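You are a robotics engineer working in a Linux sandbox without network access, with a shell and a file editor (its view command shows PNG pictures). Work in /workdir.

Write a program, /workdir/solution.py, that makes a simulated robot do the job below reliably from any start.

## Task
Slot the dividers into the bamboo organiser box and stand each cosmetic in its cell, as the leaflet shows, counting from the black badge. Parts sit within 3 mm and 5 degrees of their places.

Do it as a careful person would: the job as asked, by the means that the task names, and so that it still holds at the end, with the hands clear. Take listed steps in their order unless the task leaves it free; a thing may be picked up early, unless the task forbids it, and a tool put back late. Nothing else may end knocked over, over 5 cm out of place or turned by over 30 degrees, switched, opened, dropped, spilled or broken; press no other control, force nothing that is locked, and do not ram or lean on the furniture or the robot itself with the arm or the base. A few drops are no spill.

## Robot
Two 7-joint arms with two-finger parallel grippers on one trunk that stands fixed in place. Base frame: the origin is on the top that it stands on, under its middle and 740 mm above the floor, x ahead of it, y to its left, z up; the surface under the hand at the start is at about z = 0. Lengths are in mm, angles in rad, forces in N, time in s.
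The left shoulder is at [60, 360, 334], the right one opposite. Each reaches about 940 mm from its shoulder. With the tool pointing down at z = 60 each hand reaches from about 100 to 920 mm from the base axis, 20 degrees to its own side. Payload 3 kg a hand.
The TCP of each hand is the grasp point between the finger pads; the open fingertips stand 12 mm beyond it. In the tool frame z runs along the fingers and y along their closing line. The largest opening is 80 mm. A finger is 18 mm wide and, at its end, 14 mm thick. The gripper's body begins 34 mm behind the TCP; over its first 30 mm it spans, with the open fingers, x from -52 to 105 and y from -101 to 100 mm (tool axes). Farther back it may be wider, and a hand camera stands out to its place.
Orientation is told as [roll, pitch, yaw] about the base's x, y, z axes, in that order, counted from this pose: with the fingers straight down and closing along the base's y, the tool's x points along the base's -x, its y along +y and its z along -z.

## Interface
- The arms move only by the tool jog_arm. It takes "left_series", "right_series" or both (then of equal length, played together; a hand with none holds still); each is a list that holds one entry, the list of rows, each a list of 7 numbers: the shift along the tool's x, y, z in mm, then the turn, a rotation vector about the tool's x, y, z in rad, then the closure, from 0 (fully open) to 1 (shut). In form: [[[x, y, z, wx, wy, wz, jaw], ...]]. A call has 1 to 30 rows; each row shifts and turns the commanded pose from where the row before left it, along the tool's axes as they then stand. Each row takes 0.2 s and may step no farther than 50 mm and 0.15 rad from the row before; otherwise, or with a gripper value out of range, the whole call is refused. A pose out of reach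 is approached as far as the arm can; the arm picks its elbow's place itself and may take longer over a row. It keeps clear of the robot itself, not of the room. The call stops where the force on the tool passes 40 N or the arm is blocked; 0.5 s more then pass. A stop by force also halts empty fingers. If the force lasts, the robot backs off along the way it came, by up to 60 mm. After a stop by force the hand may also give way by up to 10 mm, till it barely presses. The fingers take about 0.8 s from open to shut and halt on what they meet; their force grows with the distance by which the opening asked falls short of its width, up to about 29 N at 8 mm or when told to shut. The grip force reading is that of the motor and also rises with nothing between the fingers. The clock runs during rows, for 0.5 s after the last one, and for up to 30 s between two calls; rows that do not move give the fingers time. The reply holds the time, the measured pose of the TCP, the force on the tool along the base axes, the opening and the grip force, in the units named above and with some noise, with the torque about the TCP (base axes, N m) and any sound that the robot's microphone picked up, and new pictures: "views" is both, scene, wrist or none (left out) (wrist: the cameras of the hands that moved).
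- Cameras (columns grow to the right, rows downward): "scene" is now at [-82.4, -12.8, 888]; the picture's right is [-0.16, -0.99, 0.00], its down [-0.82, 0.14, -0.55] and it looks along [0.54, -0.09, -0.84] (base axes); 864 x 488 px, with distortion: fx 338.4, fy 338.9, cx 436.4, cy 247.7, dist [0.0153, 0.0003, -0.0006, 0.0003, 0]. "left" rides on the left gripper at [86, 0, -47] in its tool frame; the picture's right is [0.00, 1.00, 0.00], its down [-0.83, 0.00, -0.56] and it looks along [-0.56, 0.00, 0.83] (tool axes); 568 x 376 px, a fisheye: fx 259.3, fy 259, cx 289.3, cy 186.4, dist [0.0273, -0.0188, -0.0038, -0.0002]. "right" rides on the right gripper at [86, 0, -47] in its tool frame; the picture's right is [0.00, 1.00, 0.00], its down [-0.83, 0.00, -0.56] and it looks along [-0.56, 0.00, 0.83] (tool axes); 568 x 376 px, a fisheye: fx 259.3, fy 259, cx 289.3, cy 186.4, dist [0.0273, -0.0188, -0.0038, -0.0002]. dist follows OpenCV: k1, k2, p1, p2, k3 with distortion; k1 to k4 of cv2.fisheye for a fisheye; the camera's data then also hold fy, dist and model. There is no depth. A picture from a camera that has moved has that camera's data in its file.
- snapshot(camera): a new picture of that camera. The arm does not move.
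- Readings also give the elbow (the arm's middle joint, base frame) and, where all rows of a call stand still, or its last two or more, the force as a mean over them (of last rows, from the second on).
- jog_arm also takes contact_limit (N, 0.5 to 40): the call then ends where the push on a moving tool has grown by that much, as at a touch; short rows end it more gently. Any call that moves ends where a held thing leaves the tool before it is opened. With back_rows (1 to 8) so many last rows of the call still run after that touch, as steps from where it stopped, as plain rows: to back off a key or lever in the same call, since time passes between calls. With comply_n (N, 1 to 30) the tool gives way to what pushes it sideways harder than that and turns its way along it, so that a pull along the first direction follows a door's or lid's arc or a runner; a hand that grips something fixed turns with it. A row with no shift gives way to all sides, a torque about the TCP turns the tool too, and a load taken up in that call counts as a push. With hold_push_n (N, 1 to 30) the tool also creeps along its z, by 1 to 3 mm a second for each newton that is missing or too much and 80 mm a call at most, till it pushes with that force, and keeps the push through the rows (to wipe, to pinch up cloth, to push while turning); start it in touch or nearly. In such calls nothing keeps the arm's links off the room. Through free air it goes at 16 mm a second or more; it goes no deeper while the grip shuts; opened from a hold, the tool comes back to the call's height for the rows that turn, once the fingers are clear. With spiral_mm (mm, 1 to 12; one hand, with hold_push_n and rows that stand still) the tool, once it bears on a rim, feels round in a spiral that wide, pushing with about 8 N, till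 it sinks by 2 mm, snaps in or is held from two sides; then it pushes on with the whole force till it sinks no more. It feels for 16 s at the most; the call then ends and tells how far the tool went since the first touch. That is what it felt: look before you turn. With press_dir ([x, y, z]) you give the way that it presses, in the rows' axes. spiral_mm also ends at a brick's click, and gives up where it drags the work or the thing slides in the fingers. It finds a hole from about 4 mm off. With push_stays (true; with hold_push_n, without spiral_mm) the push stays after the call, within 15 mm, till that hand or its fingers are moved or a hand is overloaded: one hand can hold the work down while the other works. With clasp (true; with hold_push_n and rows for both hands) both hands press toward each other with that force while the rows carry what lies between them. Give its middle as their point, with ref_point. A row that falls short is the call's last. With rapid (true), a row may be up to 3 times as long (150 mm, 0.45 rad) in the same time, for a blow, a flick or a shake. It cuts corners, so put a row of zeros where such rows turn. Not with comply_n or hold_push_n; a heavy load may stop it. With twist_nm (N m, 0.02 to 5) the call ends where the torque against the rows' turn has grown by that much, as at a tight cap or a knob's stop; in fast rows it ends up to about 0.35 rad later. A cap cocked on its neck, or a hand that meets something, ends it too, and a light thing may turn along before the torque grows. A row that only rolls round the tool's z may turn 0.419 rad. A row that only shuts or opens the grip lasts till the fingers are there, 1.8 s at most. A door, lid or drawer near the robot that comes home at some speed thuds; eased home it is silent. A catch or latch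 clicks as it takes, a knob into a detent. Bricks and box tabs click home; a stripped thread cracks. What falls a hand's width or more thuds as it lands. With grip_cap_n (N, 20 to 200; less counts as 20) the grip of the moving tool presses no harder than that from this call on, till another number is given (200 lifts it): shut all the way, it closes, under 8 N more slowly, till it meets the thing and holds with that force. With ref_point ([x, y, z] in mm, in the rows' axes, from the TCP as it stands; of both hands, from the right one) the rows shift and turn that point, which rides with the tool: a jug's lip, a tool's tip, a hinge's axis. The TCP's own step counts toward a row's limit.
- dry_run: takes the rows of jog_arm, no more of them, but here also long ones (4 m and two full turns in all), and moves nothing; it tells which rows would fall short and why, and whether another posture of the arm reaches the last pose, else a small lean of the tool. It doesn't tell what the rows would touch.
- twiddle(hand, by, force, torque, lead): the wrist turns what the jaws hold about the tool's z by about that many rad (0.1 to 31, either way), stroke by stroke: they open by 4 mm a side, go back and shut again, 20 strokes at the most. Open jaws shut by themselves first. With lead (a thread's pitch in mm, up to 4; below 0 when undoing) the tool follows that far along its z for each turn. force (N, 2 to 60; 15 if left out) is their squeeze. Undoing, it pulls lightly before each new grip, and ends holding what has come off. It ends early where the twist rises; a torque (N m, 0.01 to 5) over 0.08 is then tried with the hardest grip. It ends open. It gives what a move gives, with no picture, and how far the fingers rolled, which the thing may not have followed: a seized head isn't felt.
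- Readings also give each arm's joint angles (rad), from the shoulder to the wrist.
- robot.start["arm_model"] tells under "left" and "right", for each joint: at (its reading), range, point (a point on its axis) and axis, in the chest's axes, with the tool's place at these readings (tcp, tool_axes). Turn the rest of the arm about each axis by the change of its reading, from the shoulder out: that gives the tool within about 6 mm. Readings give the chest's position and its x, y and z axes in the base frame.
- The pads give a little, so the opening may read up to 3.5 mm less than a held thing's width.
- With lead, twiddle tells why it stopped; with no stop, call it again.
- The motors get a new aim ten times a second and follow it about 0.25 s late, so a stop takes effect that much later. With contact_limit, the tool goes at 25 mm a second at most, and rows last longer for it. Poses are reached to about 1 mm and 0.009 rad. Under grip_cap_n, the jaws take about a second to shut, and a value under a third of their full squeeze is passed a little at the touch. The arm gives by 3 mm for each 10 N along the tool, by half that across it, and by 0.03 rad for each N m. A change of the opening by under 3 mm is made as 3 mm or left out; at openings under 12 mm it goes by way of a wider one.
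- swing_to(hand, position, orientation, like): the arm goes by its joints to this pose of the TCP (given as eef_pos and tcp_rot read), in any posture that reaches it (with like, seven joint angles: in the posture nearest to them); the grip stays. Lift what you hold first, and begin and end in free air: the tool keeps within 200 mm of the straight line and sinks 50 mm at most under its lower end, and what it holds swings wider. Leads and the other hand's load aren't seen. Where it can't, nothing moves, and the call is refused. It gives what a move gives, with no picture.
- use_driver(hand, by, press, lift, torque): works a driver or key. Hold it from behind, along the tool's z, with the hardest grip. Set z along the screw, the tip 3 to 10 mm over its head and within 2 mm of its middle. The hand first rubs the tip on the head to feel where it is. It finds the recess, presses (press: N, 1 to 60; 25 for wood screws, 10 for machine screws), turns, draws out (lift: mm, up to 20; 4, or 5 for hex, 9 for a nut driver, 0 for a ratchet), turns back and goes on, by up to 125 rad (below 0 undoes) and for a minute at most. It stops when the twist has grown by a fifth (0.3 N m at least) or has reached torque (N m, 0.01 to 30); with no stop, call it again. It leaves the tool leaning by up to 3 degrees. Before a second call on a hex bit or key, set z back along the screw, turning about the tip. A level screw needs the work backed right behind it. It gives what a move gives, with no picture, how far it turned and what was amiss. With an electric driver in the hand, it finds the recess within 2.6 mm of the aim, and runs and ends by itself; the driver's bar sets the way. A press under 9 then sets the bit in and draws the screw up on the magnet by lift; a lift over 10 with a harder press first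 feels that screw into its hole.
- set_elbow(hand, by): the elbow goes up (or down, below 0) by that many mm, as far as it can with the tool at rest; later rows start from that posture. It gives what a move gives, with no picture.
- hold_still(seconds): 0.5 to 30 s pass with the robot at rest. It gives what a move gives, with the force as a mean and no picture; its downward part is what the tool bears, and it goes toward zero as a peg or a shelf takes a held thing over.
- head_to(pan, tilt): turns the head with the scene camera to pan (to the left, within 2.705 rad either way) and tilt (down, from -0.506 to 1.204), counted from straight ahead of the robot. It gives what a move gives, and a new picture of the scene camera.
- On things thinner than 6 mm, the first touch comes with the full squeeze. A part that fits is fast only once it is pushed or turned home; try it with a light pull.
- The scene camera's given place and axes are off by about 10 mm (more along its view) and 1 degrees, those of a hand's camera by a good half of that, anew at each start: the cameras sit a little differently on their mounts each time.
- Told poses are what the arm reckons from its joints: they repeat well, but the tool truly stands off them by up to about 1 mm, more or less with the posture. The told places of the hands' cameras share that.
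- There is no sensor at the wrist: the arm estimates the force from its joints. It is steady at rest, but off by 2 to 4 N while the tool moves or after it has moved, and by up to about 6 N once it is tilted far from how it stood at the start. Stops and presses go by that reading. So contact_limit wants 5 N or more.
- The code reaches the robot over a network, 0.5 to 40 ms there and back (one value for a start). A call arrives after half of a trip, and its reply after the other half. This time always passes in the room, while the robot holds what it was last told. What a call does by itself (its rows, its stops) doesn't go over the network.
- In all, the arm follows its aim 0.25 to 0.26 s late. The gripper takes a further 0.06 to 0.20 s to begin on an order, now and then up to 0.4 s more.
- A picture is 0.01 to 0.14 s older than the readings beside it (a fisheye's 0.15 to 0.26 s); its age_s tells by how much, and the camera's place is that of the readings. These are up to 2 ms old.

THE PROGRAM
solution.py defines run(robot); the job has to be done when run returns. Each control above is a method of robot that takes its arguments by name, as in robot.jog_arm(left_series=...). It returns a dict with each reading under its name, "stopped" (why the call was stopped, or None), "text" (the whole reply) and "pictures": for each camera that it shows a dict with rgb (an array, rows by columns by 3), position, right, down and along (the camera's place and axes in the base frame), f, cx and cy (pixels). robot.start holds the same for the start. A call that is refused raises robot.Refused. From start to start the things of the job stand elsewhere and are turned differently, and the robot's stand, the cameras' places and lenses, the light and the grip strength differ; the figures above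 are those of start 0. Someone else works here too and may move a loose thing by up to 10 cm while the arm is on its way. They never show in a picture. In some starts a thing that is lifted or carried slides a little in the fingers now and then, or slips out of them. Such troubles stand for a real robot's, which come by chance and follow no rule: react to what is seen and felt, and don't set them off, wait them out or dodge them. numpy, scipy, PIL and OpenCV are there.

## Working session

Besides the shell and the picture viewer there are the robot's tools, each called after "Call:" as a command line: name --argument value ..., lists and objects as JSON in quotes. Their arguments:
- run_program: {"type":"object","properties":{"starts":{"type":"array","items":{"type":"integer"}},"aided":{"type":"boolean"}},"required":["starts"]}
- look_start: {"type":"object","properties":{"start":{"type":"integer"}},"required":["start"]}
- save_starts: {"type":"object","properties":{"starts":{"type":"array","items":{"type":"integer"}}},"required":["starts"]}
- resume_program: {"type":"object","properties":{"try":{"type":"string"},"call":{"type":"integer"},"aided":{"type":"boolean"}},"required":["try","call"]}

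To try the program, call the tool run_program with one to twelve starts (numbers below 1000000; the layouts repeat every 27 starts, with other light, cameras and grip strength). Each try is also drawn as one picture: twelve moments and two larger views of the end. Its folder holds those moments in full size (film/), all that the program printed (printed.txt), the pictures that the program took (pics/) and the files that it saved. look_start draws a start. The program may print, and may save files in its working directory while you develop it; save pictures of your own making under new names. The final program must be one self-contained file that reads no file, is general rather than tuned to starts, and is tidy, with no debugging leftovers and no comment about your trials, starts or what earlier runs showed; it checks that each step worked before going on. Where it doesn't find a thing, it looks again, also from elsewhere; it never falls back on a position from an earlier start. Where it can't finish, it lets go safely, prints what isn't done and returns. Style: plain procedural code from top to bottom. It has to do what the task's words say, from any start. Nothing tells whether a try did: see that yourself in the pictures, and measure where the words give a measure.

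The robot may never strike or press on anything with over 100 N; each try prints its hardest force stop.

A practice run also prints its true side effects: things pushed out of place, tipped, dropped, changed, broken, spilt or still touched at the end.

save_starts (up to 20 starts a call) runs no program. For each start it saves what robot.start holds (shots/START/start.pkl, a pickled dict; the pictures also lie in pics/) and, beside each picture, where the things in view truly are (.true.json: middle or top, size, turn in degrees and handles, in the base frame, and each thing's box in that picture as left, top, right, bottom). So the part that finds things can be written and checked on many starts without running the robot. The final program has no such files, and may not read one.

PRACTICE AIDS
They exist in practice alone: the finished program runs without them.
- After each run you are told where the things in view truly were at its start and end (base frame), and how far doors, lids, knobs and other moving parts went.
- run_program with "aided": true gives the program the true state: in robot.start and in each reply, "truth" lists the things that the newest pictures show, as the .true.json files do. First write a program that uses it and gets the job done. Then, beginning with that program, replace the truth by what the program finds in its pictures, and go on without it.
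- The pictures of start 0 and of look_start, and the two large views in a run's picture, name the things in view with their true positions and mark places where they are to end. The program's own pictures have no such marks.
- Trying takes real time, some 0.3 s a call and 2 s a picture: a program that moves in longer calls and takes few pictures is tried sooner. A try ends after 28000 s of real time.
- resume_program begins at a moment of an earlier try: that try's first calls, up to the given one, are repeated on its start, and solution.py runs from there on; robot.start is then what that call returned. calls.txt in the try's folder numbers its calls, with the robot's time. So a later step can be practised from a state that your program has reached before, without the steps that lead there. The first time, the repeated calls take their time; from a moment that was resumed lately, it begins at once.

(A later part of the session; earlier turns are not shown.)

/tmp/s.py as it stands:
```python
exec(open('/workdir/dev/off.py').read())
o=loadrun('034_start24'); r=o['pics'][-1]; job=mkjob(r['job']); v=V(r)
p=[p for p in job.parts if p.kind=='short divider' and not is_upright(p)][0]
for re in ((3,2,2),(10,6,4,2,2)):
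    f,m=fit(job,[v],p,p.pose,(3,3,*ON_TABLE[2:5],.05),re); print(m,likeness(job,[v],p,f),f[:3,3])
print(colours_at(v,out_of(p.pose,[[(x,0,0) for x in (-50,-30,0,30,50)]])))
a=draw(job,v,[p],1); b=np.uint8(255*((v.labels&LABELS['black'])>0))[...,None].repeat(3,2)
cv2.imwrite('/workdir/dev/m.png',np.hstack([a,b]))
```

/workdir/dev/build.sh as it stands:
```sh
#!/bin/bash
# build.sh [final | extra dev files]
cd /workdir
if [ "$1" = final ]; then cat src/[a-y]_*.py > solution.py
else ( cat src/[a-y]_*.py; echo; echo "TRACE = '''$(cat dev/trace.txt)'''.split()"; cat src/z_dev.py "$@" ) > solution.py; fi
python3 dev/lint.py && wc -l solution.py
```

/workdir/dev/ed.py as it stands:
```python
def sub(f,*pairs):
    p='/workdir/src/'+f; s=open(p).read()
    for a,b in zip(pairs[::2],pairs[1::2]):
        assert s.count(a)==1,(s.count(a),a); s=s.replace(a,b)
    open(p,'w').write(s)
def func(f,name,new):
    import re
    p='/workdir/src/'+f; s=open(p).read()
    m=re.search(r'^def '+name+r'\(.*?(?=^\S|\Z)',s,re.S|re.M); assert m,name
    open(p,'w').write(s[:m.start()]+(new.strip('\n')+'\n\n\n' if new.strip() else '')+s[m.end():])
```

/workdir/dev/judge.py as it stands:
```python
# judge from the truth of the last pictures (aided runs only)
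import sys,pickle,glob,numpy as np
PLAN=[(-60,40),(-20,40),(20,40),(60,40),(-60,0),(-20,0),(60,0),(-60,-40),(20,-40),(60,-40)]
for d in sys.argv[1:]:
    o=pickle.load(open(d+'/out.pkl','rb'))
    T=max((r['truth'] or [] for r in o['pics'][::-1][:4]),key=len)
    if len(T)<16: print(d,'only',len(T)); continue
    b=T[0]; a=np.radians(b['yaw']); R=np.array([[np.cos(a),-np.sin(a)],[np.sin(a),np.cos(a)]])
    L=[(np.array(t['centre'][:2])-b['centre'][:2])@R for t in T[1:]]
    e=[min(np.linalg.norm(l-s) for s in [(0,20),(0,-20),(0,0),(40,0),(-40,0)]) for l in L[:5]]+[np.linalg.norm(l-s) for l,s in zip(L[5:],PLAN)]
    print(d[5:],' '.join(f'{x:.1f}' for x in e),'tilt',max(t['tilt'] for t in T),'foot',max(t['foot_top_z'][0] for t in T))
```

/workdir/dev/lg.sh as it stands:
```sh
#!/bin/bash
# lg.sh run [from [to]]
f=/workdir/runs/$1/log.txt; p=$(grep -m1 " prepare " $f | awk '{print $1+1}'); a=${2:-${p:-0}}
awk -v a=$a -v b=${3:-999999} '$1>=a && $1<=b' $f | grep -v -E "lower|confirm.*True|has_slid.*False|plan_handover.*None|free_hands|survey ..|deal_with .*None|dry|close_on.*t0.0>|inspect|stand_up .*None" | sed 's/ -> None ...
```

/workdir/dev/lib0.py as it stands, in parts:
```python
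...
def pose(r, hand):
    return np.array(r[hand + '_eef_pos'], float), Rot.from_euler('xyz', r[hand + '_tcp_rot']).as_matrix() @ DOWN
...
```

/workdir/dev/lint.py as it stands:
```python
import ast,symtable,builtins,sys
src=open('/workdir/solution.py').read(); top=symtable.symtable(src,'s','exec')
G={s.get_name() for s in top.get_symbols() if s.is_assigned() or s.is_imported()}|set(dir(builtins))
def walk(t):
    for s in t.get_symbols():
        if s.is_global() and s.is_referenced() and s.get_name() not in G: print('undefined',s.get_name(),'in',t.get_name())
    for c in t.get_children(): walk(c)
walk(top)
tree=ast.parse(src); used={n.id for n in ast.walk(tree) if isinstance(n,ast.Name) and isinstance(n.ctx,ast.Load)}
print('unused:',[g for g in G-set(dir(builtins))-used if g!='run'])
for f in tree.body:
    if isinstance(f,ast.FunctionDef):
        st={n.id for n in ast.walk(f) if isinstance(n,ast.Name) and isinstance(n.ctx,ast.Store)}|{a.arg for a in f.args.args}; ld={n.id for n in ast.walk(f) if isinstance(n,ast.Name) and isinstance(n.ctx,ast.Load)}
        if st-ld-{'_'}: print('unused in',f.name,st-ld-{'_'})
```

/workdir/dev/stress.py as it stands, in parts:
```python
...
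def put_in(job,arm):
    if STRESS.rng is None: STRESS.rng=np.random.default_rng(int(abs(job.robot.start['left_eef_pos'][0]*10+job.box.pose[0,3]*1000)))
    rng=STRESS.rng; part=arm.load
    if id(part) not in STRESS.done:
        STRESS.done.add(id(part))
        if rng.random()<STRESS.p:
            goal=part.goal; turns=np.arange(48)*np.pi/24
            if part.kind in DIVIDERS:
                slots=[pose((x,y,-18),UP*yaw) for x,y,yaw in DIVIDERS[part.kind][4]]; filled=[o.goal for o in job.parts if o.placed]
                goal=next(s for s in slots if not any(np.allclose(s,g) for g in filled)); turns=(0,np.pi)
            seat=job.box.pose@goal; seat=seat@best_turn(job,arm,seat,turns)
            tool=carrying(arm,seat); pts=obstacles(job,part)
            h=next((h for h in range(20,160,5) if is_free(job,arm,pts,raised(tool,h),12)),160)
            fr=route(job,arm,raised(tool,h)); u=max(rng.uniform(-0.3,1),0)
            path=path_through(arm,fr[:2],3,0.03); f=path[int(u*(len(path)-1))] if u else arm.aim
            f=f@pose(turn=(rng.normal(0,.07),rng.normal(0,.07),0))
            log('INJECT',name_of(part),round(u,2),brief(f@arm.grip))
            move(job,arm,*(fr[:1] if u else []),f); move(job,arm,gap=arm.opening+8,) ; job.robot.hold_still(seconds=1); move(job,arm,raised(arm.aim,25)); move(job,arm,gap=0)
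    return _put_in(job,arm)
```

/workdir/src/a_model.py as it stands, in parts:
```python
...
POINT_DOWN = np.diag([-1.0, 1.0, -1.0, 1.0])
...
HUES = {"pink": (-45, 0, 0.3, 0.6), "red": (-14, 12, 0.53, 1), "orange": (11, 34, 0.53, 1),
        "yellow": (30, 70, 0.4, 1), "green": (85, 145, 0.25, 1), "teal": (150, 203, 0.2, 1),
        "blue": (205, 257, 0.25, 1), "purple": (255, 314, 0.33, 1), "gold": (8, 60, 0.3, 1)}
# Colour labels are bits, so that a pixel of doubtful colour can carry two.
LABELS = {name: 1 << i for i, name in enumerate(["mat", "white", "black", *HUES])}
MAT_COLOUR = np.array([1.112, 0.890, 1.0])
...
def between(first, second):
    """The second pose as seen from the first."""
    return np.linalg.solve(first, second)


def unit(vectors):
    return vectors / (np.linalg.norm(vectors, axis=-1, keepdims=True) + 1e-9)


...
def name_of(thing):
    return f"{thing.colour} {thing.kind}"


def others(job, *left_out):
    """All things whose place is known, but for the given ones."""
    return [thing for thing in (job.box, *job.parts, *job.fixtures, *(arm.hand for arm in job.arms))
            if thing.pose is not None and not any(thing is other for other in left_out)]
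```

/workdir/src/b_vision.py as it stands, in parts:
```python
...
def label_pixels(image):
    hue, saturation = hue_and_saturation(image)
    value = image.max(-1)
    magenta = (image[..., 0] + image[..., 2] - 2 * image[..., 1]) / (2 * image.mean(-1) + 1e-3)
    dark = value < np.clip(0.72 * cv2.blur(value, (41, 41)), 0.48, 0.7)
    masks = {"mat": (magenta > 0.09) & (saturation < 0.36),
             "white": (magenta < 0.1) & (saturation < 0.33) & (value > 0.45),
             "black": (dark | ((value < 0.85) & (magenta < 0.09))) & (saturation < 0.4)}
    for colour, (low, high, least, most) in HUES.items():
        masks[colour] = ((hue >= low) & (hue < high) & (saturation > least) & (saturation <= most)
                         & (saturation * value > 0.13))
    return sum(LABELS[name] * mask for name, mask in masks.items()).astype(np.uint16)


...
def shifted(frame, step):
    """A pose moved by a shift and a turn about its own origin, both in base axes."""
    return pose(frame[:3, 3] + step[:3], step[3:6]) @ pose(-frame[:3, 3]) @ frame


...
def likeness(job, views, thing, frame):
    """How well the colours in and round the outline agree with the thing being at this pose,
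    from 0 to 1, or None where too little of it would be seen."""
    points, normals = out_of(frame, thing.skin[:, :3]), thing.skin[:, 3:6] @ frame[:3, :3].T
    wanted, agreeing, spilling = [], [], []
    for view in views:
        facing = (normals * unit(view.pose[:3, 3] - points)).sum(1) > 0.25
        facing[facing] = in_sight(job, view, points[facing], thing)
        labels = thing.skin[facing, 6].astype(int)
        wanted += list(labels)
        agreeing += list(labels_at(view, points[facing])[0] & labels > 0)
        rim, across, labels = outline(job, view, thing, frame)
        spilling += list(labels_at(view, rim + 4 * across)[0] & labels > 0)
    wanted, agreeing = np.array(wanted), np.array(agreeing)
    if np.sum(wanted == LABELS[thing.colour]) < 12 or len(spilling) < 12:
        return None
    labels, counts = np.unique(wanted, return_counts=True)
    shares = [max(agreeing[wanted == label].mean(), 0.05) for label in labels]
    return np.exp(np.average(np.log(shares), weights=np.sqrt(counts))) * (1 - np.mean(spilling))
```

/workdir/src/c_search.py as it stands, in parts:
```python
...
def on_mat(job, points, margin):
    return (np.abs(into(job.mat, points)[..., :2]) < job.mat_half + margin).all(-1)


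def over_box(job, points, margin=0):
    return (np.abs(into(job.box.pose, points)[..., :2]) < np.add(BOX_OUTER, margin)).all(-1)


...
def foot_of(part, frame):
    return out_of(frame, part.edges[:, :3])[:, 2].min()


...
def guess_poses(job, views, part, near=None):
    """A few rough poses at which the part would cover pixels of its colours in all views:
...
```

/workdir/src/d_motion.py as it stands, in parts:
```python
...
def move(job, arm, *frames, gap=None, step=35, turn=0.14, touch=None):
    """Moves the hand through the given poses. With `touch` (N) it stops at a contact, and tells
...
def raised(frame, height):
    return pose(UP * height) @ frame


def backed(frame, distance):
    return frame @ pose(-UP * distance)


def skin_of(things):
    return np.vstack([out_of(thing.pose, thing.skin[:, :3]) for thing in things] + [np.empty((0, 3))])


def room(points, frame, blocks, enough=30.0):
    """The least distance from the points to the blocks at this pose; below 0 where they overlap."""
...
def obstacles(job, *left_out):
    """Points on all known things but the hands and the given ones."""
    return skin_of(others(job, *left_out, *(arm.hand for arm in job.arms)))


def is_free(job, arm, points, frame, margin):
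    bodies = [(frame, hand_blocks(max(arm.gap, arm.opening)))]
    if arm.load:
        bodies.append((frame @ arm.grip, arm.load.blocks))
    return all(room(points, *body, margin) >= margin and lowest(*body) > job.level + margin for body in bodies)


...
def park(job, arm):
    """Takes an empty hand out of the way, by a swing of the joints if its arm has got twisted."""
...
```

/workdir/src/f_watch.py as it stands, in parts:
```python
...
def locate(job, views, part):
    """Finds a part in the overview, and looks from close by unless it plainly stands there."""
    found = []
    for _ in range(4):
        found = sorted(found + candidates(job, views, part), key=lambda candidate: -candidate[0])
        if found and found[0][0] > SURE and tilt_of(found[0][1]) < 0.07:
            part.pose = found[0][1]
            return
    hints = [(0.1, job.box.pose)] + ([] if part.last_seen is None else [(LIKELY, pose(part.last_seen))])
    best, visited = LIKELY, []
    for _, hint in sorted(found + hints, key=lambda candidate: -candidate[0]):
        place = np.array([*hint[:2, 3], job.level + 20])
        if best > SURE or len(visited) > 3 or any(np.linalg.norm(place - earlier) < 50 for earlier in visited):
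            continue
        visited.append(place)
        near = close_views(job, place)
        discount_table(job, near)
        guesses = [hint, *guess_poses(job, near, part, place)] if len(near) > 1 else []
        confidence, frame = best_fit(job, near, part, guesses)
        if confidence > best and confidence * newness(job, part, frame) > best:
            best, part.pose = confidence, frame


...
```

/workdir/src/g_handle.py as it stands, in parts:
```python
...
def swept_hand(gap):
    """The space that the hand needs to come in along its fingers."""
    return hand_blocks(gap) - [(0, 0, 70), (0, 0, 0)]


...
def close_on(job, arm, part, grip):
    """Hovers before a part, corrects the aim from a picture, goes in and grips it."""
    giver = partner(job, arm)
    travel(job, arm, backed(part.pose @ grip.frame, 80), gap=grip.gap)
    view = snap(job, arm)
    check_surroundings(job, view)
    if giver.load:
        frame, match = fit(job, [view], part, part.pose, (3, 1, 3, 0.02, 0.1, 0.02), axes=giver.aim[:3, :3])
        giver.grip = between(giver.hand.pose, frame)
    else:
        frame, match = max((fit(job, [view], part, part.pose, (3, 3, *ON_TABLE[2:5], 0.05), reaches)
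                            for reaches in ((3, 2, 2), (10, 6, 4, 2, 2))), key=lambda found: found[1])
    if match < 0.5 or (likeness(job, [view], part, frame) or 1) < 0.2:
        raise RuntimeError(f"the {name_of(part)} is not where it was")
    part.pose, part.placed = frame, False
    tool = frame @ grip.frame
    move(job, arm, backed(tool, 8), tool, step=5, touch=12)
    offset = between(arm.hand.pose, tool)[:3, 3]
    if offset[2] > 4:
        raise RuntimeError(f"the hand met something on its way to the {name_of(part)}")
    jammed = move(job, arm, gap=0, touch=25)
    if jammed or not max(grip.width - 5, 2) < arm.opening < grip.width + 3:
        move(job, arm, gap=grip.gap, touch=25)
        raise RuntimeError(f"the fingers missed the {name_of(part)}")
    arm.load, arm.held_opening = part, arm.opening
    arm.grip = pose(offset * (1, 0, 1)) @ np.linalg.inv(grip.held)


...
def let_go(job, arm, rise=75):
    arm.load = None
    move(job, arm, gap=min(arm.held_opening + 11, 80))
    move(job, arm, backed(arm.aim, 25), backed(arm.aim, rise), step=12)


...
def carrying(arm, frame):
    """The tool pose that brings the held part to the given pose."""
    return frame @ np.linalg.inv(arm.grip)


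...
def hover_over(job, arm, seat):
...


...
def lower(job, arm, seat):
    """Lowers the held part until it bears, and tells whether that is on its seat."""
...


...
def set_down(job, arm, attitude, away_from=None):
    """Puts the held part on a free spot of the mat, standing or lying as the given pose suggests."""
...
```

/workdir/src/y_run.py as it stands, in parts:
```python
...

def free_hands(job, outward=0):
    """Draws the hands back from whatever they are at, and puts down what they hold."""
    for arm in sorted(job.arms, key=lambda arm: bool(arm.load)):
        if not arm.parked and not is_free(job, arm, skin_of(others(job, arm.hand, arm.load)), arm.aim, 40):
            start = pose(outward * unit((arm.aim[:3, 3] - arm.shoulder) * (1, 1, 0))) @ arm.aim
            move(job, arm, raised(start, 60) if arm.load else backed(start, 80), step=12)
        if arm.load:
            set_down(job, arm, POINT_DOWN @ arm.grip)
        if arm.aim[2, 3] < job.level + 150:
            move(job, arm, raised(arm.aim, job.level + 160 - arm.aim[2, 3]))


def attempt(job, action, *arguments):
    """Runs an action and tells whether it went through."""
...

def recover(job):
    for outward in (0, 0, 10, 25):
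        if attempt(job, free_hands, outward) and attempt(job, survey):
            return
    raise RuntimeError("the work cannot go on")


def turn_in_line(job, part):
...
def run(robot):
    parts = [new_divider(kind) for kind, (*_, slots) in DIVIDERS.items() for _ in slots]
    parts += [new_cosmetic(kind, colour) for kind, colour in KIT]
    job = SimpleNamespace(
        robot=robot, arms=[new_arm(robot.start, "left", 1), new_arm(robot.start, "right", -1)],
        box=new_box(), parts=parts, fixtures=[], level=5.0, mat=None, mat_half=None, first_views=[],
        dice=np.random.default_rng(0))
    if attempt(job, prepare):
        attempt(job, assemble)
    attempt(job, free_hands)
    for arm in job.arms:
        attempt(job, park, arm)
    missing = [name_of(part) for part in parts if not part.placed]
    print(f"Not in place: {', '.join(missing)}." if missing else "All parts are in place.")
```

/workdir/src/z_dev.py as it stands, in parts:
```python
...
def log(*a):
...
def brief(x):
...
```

View /workdir/dev/m.png

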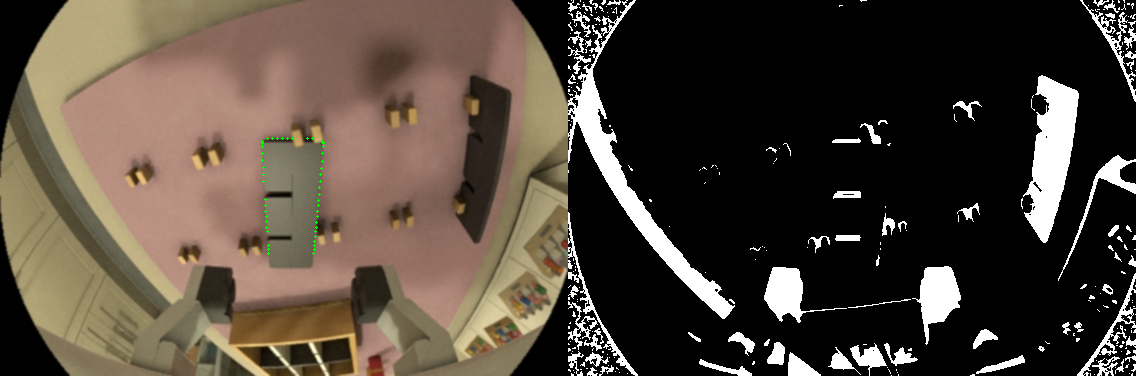

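```bash
cd /workdir && cat > /tmp/e.py <<'E'
exec(open('/workdir/dev/ed.py').read())
sub('a_model.py','["mat", "white", "black", *HUES]','["mat", "white", "black", "glare", *HUES]')
sub('b_vision.py','''             "black": (dark | ((value < 0.85) & (magenta < 0.09))) & (saturation < 0.4)}
''','''             "black": (dark | ((value < 0.85) & (magenta < 0.09))) & (saturation < 0.4),
             "glare": (magenta < 0.09) & (saturation < 0.25) & (value < 1.25)}
''','''        wanted += list(labels)
''','''        wanted += list(labels)
        labels[(labels == LABELS["black"]) & (normals[facing, 2] > 0.8)] |= LABELS["glare"]
''')
sub('g_handle.py','''    if match < 0.5 or (likeness(job, [view], part, frame) or 1) < 0.2:
''','''    if match + min(likeness(job, [view], part, frame) or 1, 0.2) < 0.7:
''')
E
python3 /tmp/e.py; python3 /tmp/s.py | head -2
```

```text
0.8133333333333334 0.9680365296803652 [ 528.08 -308.41    9.04]
0.8157894736842105 0.9680365296803652 [ 528.09 -308.42    9.04]
```

```bash
cd /workdir && cat > /tmp/e.py <<'E'
exec(open('/workdir/dev/ed.py').read())
func('y_run.py','free_hands','''def free_hand(job, arm, urgency):
    """Draws a hand back from whatever it is at and puts down what it holds: on a free spot, or
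    at the greatest urgency straight below. With urgency, a folded arm is also stretched a little."""
    if not arm.parked and not is_free(job, arm, skin_of(others(job, arm.hand, arm.load)), arm.aim, 40):
        start = pose(3 * urgency ** 2 * unit((arm.aim[:3, 3] - arm.shoulder) * (1, 1, 0))) @ arm.aim
        move(job, arm, raised(start, 60) if arm.load else backed(start, 80), step=12)
    if arm.load and urgency < 3:
        set_down(job, arm, POINT_DOWN @ arm.grip)
    elif arm.load:
        move(job, arm, raised(arm.aim, job.level - 10 - foot_of(arm.load, arm.load.pose)), step=3, touch=8)
        let_go(job, arm)
    if arm.aim[2, 3] < job.level + 150:
        move(job, arm, raised(arm.aim, job.level + 160 - arm.aim[2, 3]))


def free_hands(job):
    for arm in sorted(job.arms, key=lambda arm: bool(arm.load)):
        for urgency in range(4):
            if attempt(job, free_hand, arm, urgency):
                break
''')
func('y_run.py','recover','''def recover(job):
    for _ in range(3):
        free_hands(job)
        if not any(arm.load for arm in job.arms) and attempt(job, survey):
            return
    raise RuntimeError("the work cannot go on")
''')
sub('y_run.py','    attempt(job, free_hands)\n','    free_hands(job)\n')
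sub('f_watch.py','''        guesses = [hint, *guess_poses(job, near, part, place)] if len(near) > 1 else []
''','''        guesses = [hint, *guess_poses(job, near, part, place)] if len(near) > 1 else []
        if guesses and part.goal is not None and over_box(job, place):
            guesses.append(job.box.pose @ part.goal)
''')
E
python3 /tmp/e.py; sed -i 's/u=max(rng.uniform(-0.3,1),0)/u=max(rng.uniform(STRESS.lo,1),0)/; s/p=0.3)/p=0.4,lo=-2)/' dev/stress.py; echo "MOST_TRIES=6" >> dev/stress.py; sed -i 's/$/ drag_clear/' dev/trace.txt; dev/build.sh dev/stress.py; rm -rf runs/03[0-4]*/pics
```

```text
unused: ['sys']
1812 solution.py
```

Call:
run_program --starts '[28]' --aided true

```text
start 28: the program ran to its end; ended at 1646 s after 912 calls; force stops 0; side effects: none; picture: runs/035_start28/film.png
truly, at the start (base frame, mm): bamboo organiser box middle [467.0, -28.0, 29.0], turned 135.0 degrees; long divider middle [672.0, -149.0, 26.0], turned 135.0 degrees; long divider middle [633.0, -188.0, 26.0], turned 135.0 degrees; short divider middle [590.0, -230.0, 26.0], turned 135.0 degrees; short divider middle [551.0, -269.0, 26.0], turned 135.0 degrees; short divider middle [513.0, -308.0, 26.0], turned 135.0 degrees; nail varnish middle [297.0, 113.0, 45.0], turned 135.0 degrees; nail varnish middle [240.0, -42.0, 45.0], turned 135.0 degrees; nail varnish middle [400.0, 117.0, 45.0], turned 135.0 degrees; nail varnish middle [244.0, 60.0, 45.0], turned 135.0 degrees; lipstick tube middle [301.0, 216.0, 46.0], turned 135.0 degrees; lipstick tube middle [293.0, 11.0, 46.0], turned 135.0 degrees; lipstick tube middle [191.0, 7.0, 46.0], turned 135.0 degrees; balm stick middle [194.0, 110.0, 39.0], turned 135.0 degrees; balm stick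 middle [346.0, 64.0, 39.0], turned 135.0 degrees; balm stick middle [350.0, 166.0, 39.0], turned 135.0 degrees
truly, at the end (base frame, mm): bamboo organiser box middle [467.0, -29.0, 29.0], turned 135.0 degrees; long divider middle [481.0, -15.0, 32.0], turned 135.0 degrees; long divider middle [453.0, -43.0, 32.0], turned 135.0 degrees; short divider middle [467.0, -29.0, 32.0], turned 45.0 degrees; short divider middle [439.0, 0.0, 32.0], turned 45.0 degrees; short divider middle [496.0, -57.0, 32.0], turned 45.0 degrees; nail varnish middle [482.0, -98.0, 51.0], turned 137.0 degrees; nail varnish middle [453.0, -71.0, 51.0], turned 172.0 degrees; nail varnish middle [425.0, -44.0, 51.0], turned 131.0 degrees; nail varnish middle [396.0, -15.0, 51.0], turned 137.0 degrees; lipstick tube middle [510.0, -72.0, 52.0], turned 122.0 degrees; lipstick tube middle [482.0, -43.0, 52.0], turned 126.0 degrees; lipstick tube middle [425.0, 13.0, 52.0], turned 96.0 degrees; balm stick middle [537.0, -43.0, 45.0], turned 78.0 degrees; balm stick middle [482.0, 13.0, 45.0], turned 155.0 degrees; balm stick middle [454.0, 41.0, 45.0], turned 128.0 degrees
Setback: the black short divider slipped out of the fingers.
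Setback: the red varnish slipped out of the fingers.
Setback: the teal varnish slipped out of the fingers.
Setback: the left hand did not get to its aim: None.
Setback: the green balm slipped out of the fingers.
All parts are in place.
```

```bash
cd /workdir; N=50 W=170 dev/lg.sh 035_start28; python3 dev/judge.py runs/035*
```

```text
 213 INJECT short 0.27 <[ 537.2 -214.9 81.8] y-68.3 t3.1>
 219 ERR deal_with the short slipped out of the fingers
 262 locate short <[ 537.2 -216.4 25.8] y110.7 t0.0> err[ 0.2 0.6 -0.2] true y111.0 t0 m [0.77 0.44 0.44 0.47]
 344 ERR deal_with the red varnish slipped out of the fingers
 384 locate red varnish <[295.2 113.6 44.8] y123.7 t0.0> err[ 0.2 0.6 -0.2] true y140.0 t0 m [0.98]
 396 INJECT teal varnish 0 <[239.8 -41.4 99.6] y99.2 t0.7>
 404 ERR deal_with the teal varnish slipped out of the fingers
 462 locate orange lipstick <[163. 49. 20.] y35.4 t90.0> err[-0. 0. -0.] true y-145.0 t90 m [0.45 0.47 0.76 0.76]
 481 locate teal varnish <[175.9 -24.3 22.7] y-118.9 t90.0> err[ 0.9 -0.3 -0.3] true y61.0 t91 m [0.6 0.89 0.41 0.89]
 550 plan_handover (teal varnish,frame=<[ -6. 5.3 -12.8] y109.2 t90.0> width=29.37 cost=1.58 gap=41.37 room=8.00) -> (left,<[398.7 -95.3 132.8] y-38.3 t45.0>,frame=<[ 0. 
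 556 close_on teal varnish <[175.1 -24.3 22.7] y-119.0 t90.0> err[ 0.1 -0.3 -0.3] true y61.0 t91 m [0.89 0.91]
 565 close_on teal varnish <[ 397.7 -100.7 129.9] y-38.1 t45.7> err[-0.3 0.3 1.9] true y166.0 t46 m [0.89]
 570 ERR set_down the left hand did not get to its aim: None
 587 set_down (right,<[ -0.1 0. -30.3] y0.0 t0.0>)
 715 plan_handover (orange lipstick,frame=<[ 0.7 -0.8 -14. ] y-77.8 t90.0> width=24.15 cost=0.25 gap=46.15 room=8.00) -> (right,<[398.7 -95.3 102.8] y-31.6 t45.0>,frame=<
 721 close_on orange lipstick <[162.8 49. 20. ] y34.8 t90.0> err[-0.2 -0. -0. ] true y-145.0 t90 m [0.93 0.93]
 731 close_on orange lipstick <[397.3 -94.7 104.7] y-32.0 t44.5> err[-1.7 1.3 1.7] true y104.0 t45 m [0.86]
 749 set_down (left,<[0. 0. 0.] y0.0 t0.0>)
 830 INJECT green balm 0 <[195.5 109.7 93.2] y12.3 t1.8>
 835 ERR deal_with the green balm slipped out of the fingers
 876 locate green balm <[195.1 109.6 38.8] y56.9 t0.0> err[-0.9 0.6 -0.2] true y135.0 t0 m [0.79]
 912 END clock 1645.5 cpu 59 pics 146
035_start28 0.2 0.2 0.0 0.8 0.8 1.9 0.4 1.0 0.3 0.8 0.9 0.6 0.7 1.0 1.3 tilt 0 foot 14.0
```

```bash
cd /workdir && awk '($1>=557 && $1<=590)' runs/035_start28/moves.txt | sed 's/, /,/g; s/ hand out of reach.*//' | cut -c1-175
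```

```text
557 1007.4 deal_with/stand_up/pick_up left 6 [186.2,-28.4,86.0] [0.298,-0.005,2.637] [-1.8,-1.6,-0.4] 28.4 [0.7,0.2,0.6,2.7,1.0,0.1,-3.3] 
558 1008.2 stand_up/pick_up/move left 0 [186.2,-28.4,85.8] [0.298,-0.005,2.636] [-1.7,-1.7,-0.4] 28.4 [0.7,0.2,0.6,2.7,1.0,0.1,-3.3] ['left
559 1014.4 deal_with/stand_up/travel left 28 [398.1,-86.5,125.8] [0.007,-0.787,-1.583] [0.5,-1.5,0.0] 28.4 [-0.3,0.9,1.2,2.4,0.6,-0.2,-1.7] 
560 1017.2 stand_up/travel/move left 0 [398.0,-86.6,125.8] [0.007,-0.787,-1.581] [3.3,-1.9,0.3] 28.4 [-0.1,0.7,0.7,2.3,-1.3,-0.3,0.2] ['left
561 1023.3 stand_up/close_on/travel right 26 [396.9,-174.8,212.0] [0.592,0.551,-0.672] [0.9,-0.5,-1.5] 38.6 [0.2,-0.3,0.1,2.8,1.2,0.8,0.1] 
564 1028.8 deal_with/stand_up/close_on right 18 [397.2,-122.7,150.7] [0.606,0.562,-0.663] [-0.6,-0.4,-1.0] 38.6 [0.2,-0.0,0.2,2.7,1.5,0.7,-0.1] 
565 1029.9 deal_with/stand_up/close_on right 1 [397.1,-122.8,150.6] [0.606,0.562,-0.663] [-1.4,-0.6,-1.0] 16.2 [0.2,-0.0,0.2,2.7,1.5,0.7,-0.1] 
566 1030.8 deal_with/stand_up/let_go left 1 [398.1,-86.3,125.7] [0.007,-0.787,-1.58] [2.5,-2.6,-0.3] 39.4 [-0.1,0.7,0.7,2.3,-1.3,-0.3,0.2] 
567 1032.1 stand_up/let_go/move left 0 [398.0,-86.4,125.6] [0.007,-0.787,-1.58] [1.7,-3.3,-0.3] 39.4 [0.3,0.6,0.3,2.2,-1.4,-0.5,0.4] ['left
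568 1035.0 deal_with/stand_up/let_go left 12 [397.8,-8.7,203.3] [0.007,-0.787,-1.58] [0.7,-4.4,-1.0] 39.4 [-0.1,0.4,0.6,2.3,-1.9,-0.5,0.8] 
569 1035.9 stand_up/let_go/move left 0 [397.8,-8.8,203.1] [0.007,-0.787,-1.58] [0.8,-4.3,-1.0] 39.4 [-0.1,0.4,0.6,2.3,-1.9,-0.5,0.8] ['left
570 1037.5 set_down/park/travel left 30 [397.4,-8.6,334.4] [0.01,-0.792,-1.572] [0.6,-1.4,1.5] 39.4 [-0.7,0.5,1.5,2.0,-2.9,-0.6,2.0] ['left
571 1039.4 free_hands/attempt/free_hand right 7 [396.9,-122.8,210.7] [0.606,0.562,-0.663] [3.3,-0.9,-2.8] 16.2 [0.2,-0.2,0.2,2.8,1.4,0.8,0.2] 
573 1044.8 attempt/free_hand/set_down left 0 [379.8,620.2,370.0] [0.0,-0.002,-0.003] [-0.6,-1.2,0.2] 39.4 [-0.7,-0.4,-0.0,2.4,-0.0,1.2,-0.7] 
574 1046.1 set_down/park/travel left 4 [380.0,620.1,369.8] [0.0,0.0,0.005] [-0.1,-1.6,-0.3] 39.4 [-0.7,-0.4,-0.0,2.4,-0.0,1.2,-0.7] 
576 1049.3 set_down/hover_over/travel right 13 [366.4,-127.6,95.6] [-0.002,0.001,-0.783] [0.2,-0.8,-2.0] 16.2 [-0.1,0.1,0.7,2.8,-0.2,0.3,1.5] 
577 1050.2 hover_over/travel/move right 0 [366.5,-127.7,95.7] [-0.003,0.001,-0.783] [0.2,-0.8,-1.9] 16.2 [-0.1,0.1,0.7,2.8,-0.2,0.3,1.5] ['right
580 1052.4 attempt/free_hand/set_down right 2 [366.4,-127.7,95.7] [-0.003,0.001,-0.783] [0.2,-0.7,-1.9] 16.2 [-0.1,0.1,0.7,2.8,-0.2,0.3,1.5] 
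581 1053.2 free_hand/set_down/move right 0 [366.4,-127.7,95.7] [-0.003,0.001,-0.783] [0.2,-0.8,-1.9] 16.2 [-0.1,0.1,0.7,2.8,-0.2,0.3,1.5] ['right
582 1055.0 free_hand/set_down/lower right 6 [366.0,-128.0,81.3] [-0.003,0.001,-0.783] [-1.8,0.5,0.6] 16.2 [-0.0,0.1,0.6,2.8,-0.3,0.3,1.6] 
583 1057.3 free_hand/set_down/lower right 13 [366.4,-128.2,76.2] [-0.003,0.001,-0.783] [-0.4,-0.1,1.9] 16.2 [0.0,0.2,0.6,2.8,-0.3,0.3,1.7] ['stopped in row 9 (right hand): the
584 1058.2 free_hand/set_down/let_go right 1 [366.3,-128.2,76.2] [-0.003,0.001,-0.783] [-0.1,0.0,1.2] 27.0 [0.0,0.2,0.6,2.8,-0.3,0.3,1.7] 
585 1059.1 set_down/let_go/move right 0 [366.3,-128.2,76.2] [-0.003,0.001,-0.783] [-0.2,0.0,1.3] 27.0 [0.0,0.2,0.6,2.8,-0.3,0.3,1.7] ['right
586 1061.4 free_hand/set_down/let_go right 9 [366.5,-127.8,150.9] [-0.003,0.001,-0.783] [-0.4,-1.7,1.9] 27.0 [0.0,-0.2,0.7,2.8,0.2,0.5,1.3] 
587 1062.2 set_down/let_go/move right 0 [366.4,-127.8,150.9] [-0.003,0.001,-0.783] [-0.4,-1.7,2.0] 27.0 [0.0,-0.2,0.7,2.8,0.2,0.5,1.3] ['right
588 1063.2 free_hands/attempt/free_hand right 2 [365.8,-128.3,167.8] [0.0,0.0,-0.783] [-0.8,-1.2,-1.0] 27.0 [0.0,-0.2,0.7,2.8,0.3,0.6,1.2] 
589 1064.0 attempt/free_hand/move right 0 [365.7,-128.3,167.7] [0.0,0.0,-0.783] [-0.9,-1.2,-1.0] 27.0 [0.0,-0.2,0.7,2.8,0.3,0.6,1.2] ['right
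590 1069.2 look/park/travel right 23 [377.5,-620.7,369.9] [0.0,-0.002,-0.003] [0.3,-0.4,-1.3] 27.0 [-0.1,-0.5,-0.5,2.4,-0.3,1.2,-0.5] 
```

```bash
cd /workdir && cat > dev/stress2.py <<'E'
_put_in=put_in; _deal_with=deal_with
STRESS=SimpleNamespace(rng=None,done=set(),done2=set())
MOST_TRIES=6
def srng(job):
    if STRESS.rng is None: STRESS.rng=np.random.default_rng(int(abs(job.robot.start['left_eef_pos'][0]*10+job.box.pose[0,3]*1000)))
    return STRESS.rng
def rshift(rng,f,lo=15):
    a=rng.uniform(0,7); return shifted(f,np.r_[rng.uniform(lo,100)*np.array([np.cos(a),np.sin(a),0]),0,0,rng.uniform(-.5,.5)])
def deal_with(job,part):
    rng=srng(job)
    if id(part) not in STRESS.done2 and part.pose is not None:
        STRESS.done2.add(id(part))
        if rng.random()<0.2:
            for _ in range(100):
                f=rshift(rng,part.pose)
                if room(obstacles(job,part),f,part.blocks)>12: part.pose=f; log('INJECT belief',name_of(part),brief(f)); break
    return _deal_with(job,part)
def put_in(job,arm):
    rng=srng(job); part=arm.load
    if id(part) not in STRESS.done:
        STRESS.done.add(id(part)); u=rng.random()
        if u<0.2:
            old=part.pose.copy(); old[2,3]=job.level+part.height/2
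            for _ in range(100):
                f=rshift(rng,old,30)
                if room(obstacles(job,part),f,part.blocks)>6 and room(obstacles(job,part),carrying(arm,f),swept_hand(arm.opening+11))>3 and on_mat(job,f[:3,3],-15):
                    log('INJECT carry',name_of(part),brief(f))
                    hover_over(job,arm,f); lower(job,arm,f); let_go(job,arm); park(job,arm); part.pose=old; return
        elif u<0.4:
            for _ in range(100):
                f=rshift(rng,job.box.pose)
                if room(skin_of([p for p in job.parts if not p.placed and p is not part and p.pose is not None]),f,job.box.blocks)>5:
                    for p in job.parts:
                        if p.placed: p.pose=f@between(job.box.pose,p.pose)
                    job.box.pose=f; log('INJECT box',brief(f)); break
    return _put_in(job,arm)
E
dev/build.sh dev/stress2.py; rm -rf runs/035*/pics
```

```text
unused: ['sys']
1826 solution.py
```

Call:
run_program --starts '[25]' --aided true

```text
start 25: the program ran to its end; ended at 1367 s after 796 calls; force stops 0; side effects: none; picture: runs/036_start25/film.png
truly, at the start (base frame, mm): bamboo organiser box middle [560.0, -100.0, 29.0], turned 90.0 degrees; long divider middle [620.0, -330.0, 26.0], turned 90.0 degrees; long divider middle [565.0, -330.0, 26.0], turned 90.0 degrees; short divider middle [505.0, -330.0, 26.0], turned 90.0 degrees; short divider middle [450.0, -330.0, 26.0], turned 90.0 degrees; short divider middle [395.0, -330.0, 26.0], turned 90.0 degrees; nail varnish middle [540.0, 120.0, 45.0], turned 90.0 degrees; nail varnish middle [390.0, 50.0, 45.0], turned 90.0 degrees; nail varnish middle [615.0, 50.0, 45.0], turned 90.0 degrees; nail varnish middle [465.0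, 120.0, 45.0], turned 90.0 degrees; lipstick tube middle [615.0, 190.0, 46.0], turned 90.0 degrees; lipstick tube middle [465.0, 50.0, 46.0], turned 90.0 degrees; lipstick tube middle [390.0, 120.0, 46.0], turned 90.0 degrees; balm stick middle [465.0, 190.0, 39.0], turned 90.0 degrees; balm stick middle [540.0, 50.0, 39.0], turned 90.0 degrees; balm stick middle [615.0, 120.0, 39.0], turned 90.0 degrees
truly, at the end (base frame, mm): bamboo organiser box middle [559.0, -101.0, 29.0], turned 90.0 degrees; long divider middle [580.0, -101.0, 32.0], turned 90.0 degrees; long divider middle [540.0, -101.0, 32.0], turned 90.0 degrees; short divider middle [560.0, -101.0, 32.0], turned 0.0 degrees; short divider middle [560.0, -141.0, 32.0], turned 0.0 degrees; short divider middle [560.0, -61.0, 32.0], turned 0.0 degrees; nail varnish middle [520.0, -161.0, 51.0], turned 93.0 degrees; nail varnish middle [519.0, -122.0, 51.0], turned 91.0 degrees; nail varnish middle [519.0, -81.0, 51.0], turned 68.0 degrees; nail varnish middle [520.0, -42.0, 51.0], turned 91.0 degrees; lipstick tube middle [560.0, -161.0, 52.0], turned 102.0 degrees; lipstick tube middle [561.0, -120.0, 52.0], turned 100.0 degrees; lipstick tube middle [560.0, -40.0, 52.0], turned 99.0 degrees; balm stick middle [600.0, -161.0, 45.0], turned 120.0 degrees; balm stick middle [600.0, -81.0, 45.0], turned 96.0 degrees; balm stick middle [600.0, -40.0, 45.0], turned 114.0 degrees
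Setback: the white long divider is not where it was.
Setback: the black short divider is not where it was.
Setback: the teal varnish is not where it was.
Setback: the red lipstick is not where it was.
Setback: the blue balm is not where it was.
All parts are in place.
```

```bash
cd /workdir; N=60 W=150 dev/lg.sh 036_start25; python3 dev/judge.py runs/036*
```

```text
 127 INJECT carry long <[ 648. -317.1 25.4] y103.6 t0.2>
 137 ERR deal_with the long is not where it was
 210 locate long <[ 648. -316.6 25.4] y-76.3 t0.0> err[-1. 0.4 -0.6] true y104.0 t0 m [0.64 0.69 0.69 0.73]
 310 INJECT carry short <[ 471.5 -313.3 25.4] y84.9 t0.3>
 320 ERR deal_with the short is not where it was
 358 locate short <[ 471.6 -313.4 25.4] y85.2 t0.0> err[-0.4 0.6 -0.6] true y85.0 t0 m [0.78 0.45 0.37 0.4 ]
 402 INJECT box <[ 509.2 -120.5 49.4] y108.8 t0.0>
 409 find_box_again ((v))
 437 INJECT belief teal varnish <[403.8 38.5 44.4] y65.6 t0.0>
 441 ERR deal_with the teal varnish is not where it was
 480 locate teal varnish <[389.4 50.4 44.4] y59.6 t0.0> err[-0.6 0.4 -0.6] true y90.0 t0 m [0.88 0.4 0.62]
 524 INJECT carry red lipstick <[481.9 78.8 45.4] y115.4 t0.3>
 537 INJECT carry orange lipstick <[415. 146. 45.4] y72.6 t0.2>
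 550 INJECT carry pink lipstick <[559. 133. 45.4] y-12.1 t0.2>
 560 ERR deal_with the red lipstick is not where it was
 599 locate orange lipstick <[414.2 145.9 45.4] y-95.4 t0.0> err[-0.8 -0.1 -0.6] true y72.0 t0 m [0.92]
 599 locate red lipstick <[481.5 79.3 45.4] y-94.6 t0.0> err[-1.5 0.3 -0.6] true y74.0 t0 m [0.94]
 599 locate pink lipstick <[559.7 133. 45.4] y38.9 t0.0> err[-0.3 0. -0.6] true y89.0 t0 m [0.89]
 661 INJECT carry blue balm <[512.7 84.7 38.4] y-79.0 t0.2>
 671 ERR deal_with the blue balm is not where it was
 711 locate blue balm <[512.3 85.3 38.4] y38.2 t0.0> err[-0.7 0.3 -0.6] true y97.0 t0 m [0.79]
 719 INJECT box <[486.4 -53.8 49.4] y62.1 t0.0>
 727 find_box_again ((v))
 796 END clock 1367.2 cpu 72 pics 147
036_start25 1.0 1.0 1.0 1.0 1.0 1.0 1.0 0.0 1.4 1.0 2.2 1.4 1.0 1.0 1.4 tilt 0 foot 14.0
```

```bash
cd /workdir && rm -rf runs/036*/pics; sed -i 's/p=0.4,lo=-2/p=0.5,lo=-1/' dev/stress.py; dev/build.sh dev/stress.py
```

```text
unused: ['sys']
1812 solution.py
```

Call:
run_program --starts '[26]' --aided true

```text
start 26: the program ran to its end; ended at 4354 s after 2516 calls; force stops 0; side effects: none; picture: runs/037_start26/film.png
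truly, at the start (base frame, mm): bamboo organiser box middle [560.0, -100.0, 29.0], turned 90.0 degrees; long divider middle [620.0, -330.0, 26.0], turned 90.0 degrees; long divider middle [565.0, -330.0, 26.0], turned 90.0 degrees; short divider middle [505.0, -330.0, 26.0], turned 90.0 degrees; short divider middle [450.0, -330.0, 26.0], turned 90.0 degrees; short divider middle [395.0, -330.0, 26.0], turned 90.0 degrees; nail varnish middle [540.0, 120.0, 45.0], turned 90.0 degrees; nail varnish middle [390.0, 50.0, 45.0], turned 90.0 degrees; nail varnish middle [615.0, 50.0, 45.0], turned 90.0 degrees; nail varnish middle [465.0, 120.0, 45.0], turned 90.0 degrees; lipstick tube middle [615.0, 190.0, 46.0], turned 90.0 degrees; lipstick tube middle [465.0, 50.0, 46.0], turned 90.0 degrees; lipstick tube middle [390.0, 120.0, 46.0], turned 90.0 degrees; balm stick middle [465.0, 190.0, 39.0], turned 90.0 degrees; balm stick middle [540.0, 50.0, 39.0], turned 90.0 degrees; balm stick middle [615.0, 120.0, 39.0], turned 90.0 degrees
truly, at the end (base frame, mm): bamboo organiser box middle [563.0, -100.0, 29.0], turned 89.0 degrees; long divider middle [543.0, -100.0, 32.0], turned 89.0 degrees; long divider middle [583.0, -100.0, 32.0], turned 89.0 degrees; short divider middle [563.0, -60.0, 32.0], turned -179.0 degrees; short divider middle [563.0, -100.0, 32.0], turned -180.0 degrees; short divider middle [563.0, -140.0, 32.0], turned 1.0 degrees; nail varnish middle [521.0, -160.0, 51.0], turned -57.0 degrees; nail varnish middle [523.0, -120.0, 51.0], turned 24.0 degrees; nail varnish middle [524.0, -79.0, 51.0], turned 50.0 degrees; nail varnish middle [524.0, -40.0, 51.0], turned 85.0 degrees; lipstick tube middle [434.0, 362.0, 12.0], turned -49.0 degrees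; lipstick tube middle [563.0, -121.0, 52.0], turned 70.0 degrees; lipstick tube middle [563.0, -40.0, 52.0], turned -79.0 degrees; balm stick middle [602.0, -161.0, 45.0], turned 84.0 degrees; balm stick middle [604.0, -81.0, 45.0], turned -23.0 degrees; balm stick middle [604.0, -39.0, 45.0], turned 108.0 degrees
Setback: the white long divider slipped out of the fingers.
Setback: the white long divider slipped out of the fingers.
Setback: the right hand did not get to its aim: None.
Setback: the left hand did not get to its aim: None.
Setback: the white long divider slipped out of the fingers.
Setback: the black short divider slipped out of the fingers.
Setback: the purple varnish does not sit in its place.
Setback: the red varnish slipped out of the fingers.
Setback: the teal varnish slipped out of the fingers.
Setback: the yellow varnish slipped out of the fingers.
Setback: the purple varnish slipped out of the fingers.
Setback: the orange lipstick slipped out of the fingers.
Setback: the pink lipstick slipped out of the fingers.
Setback: the orange lipstick slipped out of the fingers.
Setback: the hand met something on its way to the pink lipstick.
Setback: the hand met something on its way to the pink lipstick.
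Setback: the hand met something on its way to the pink lipstick.
Setback: the hand met something on its way to the pink lipstick.
Setback: the hand met something on its way to the pink lipstick.
Setback: the blue balm slipped out of the fingers.
Setback: the green balm slipped out of the fingers.
Not in place: pink lipstick.
```

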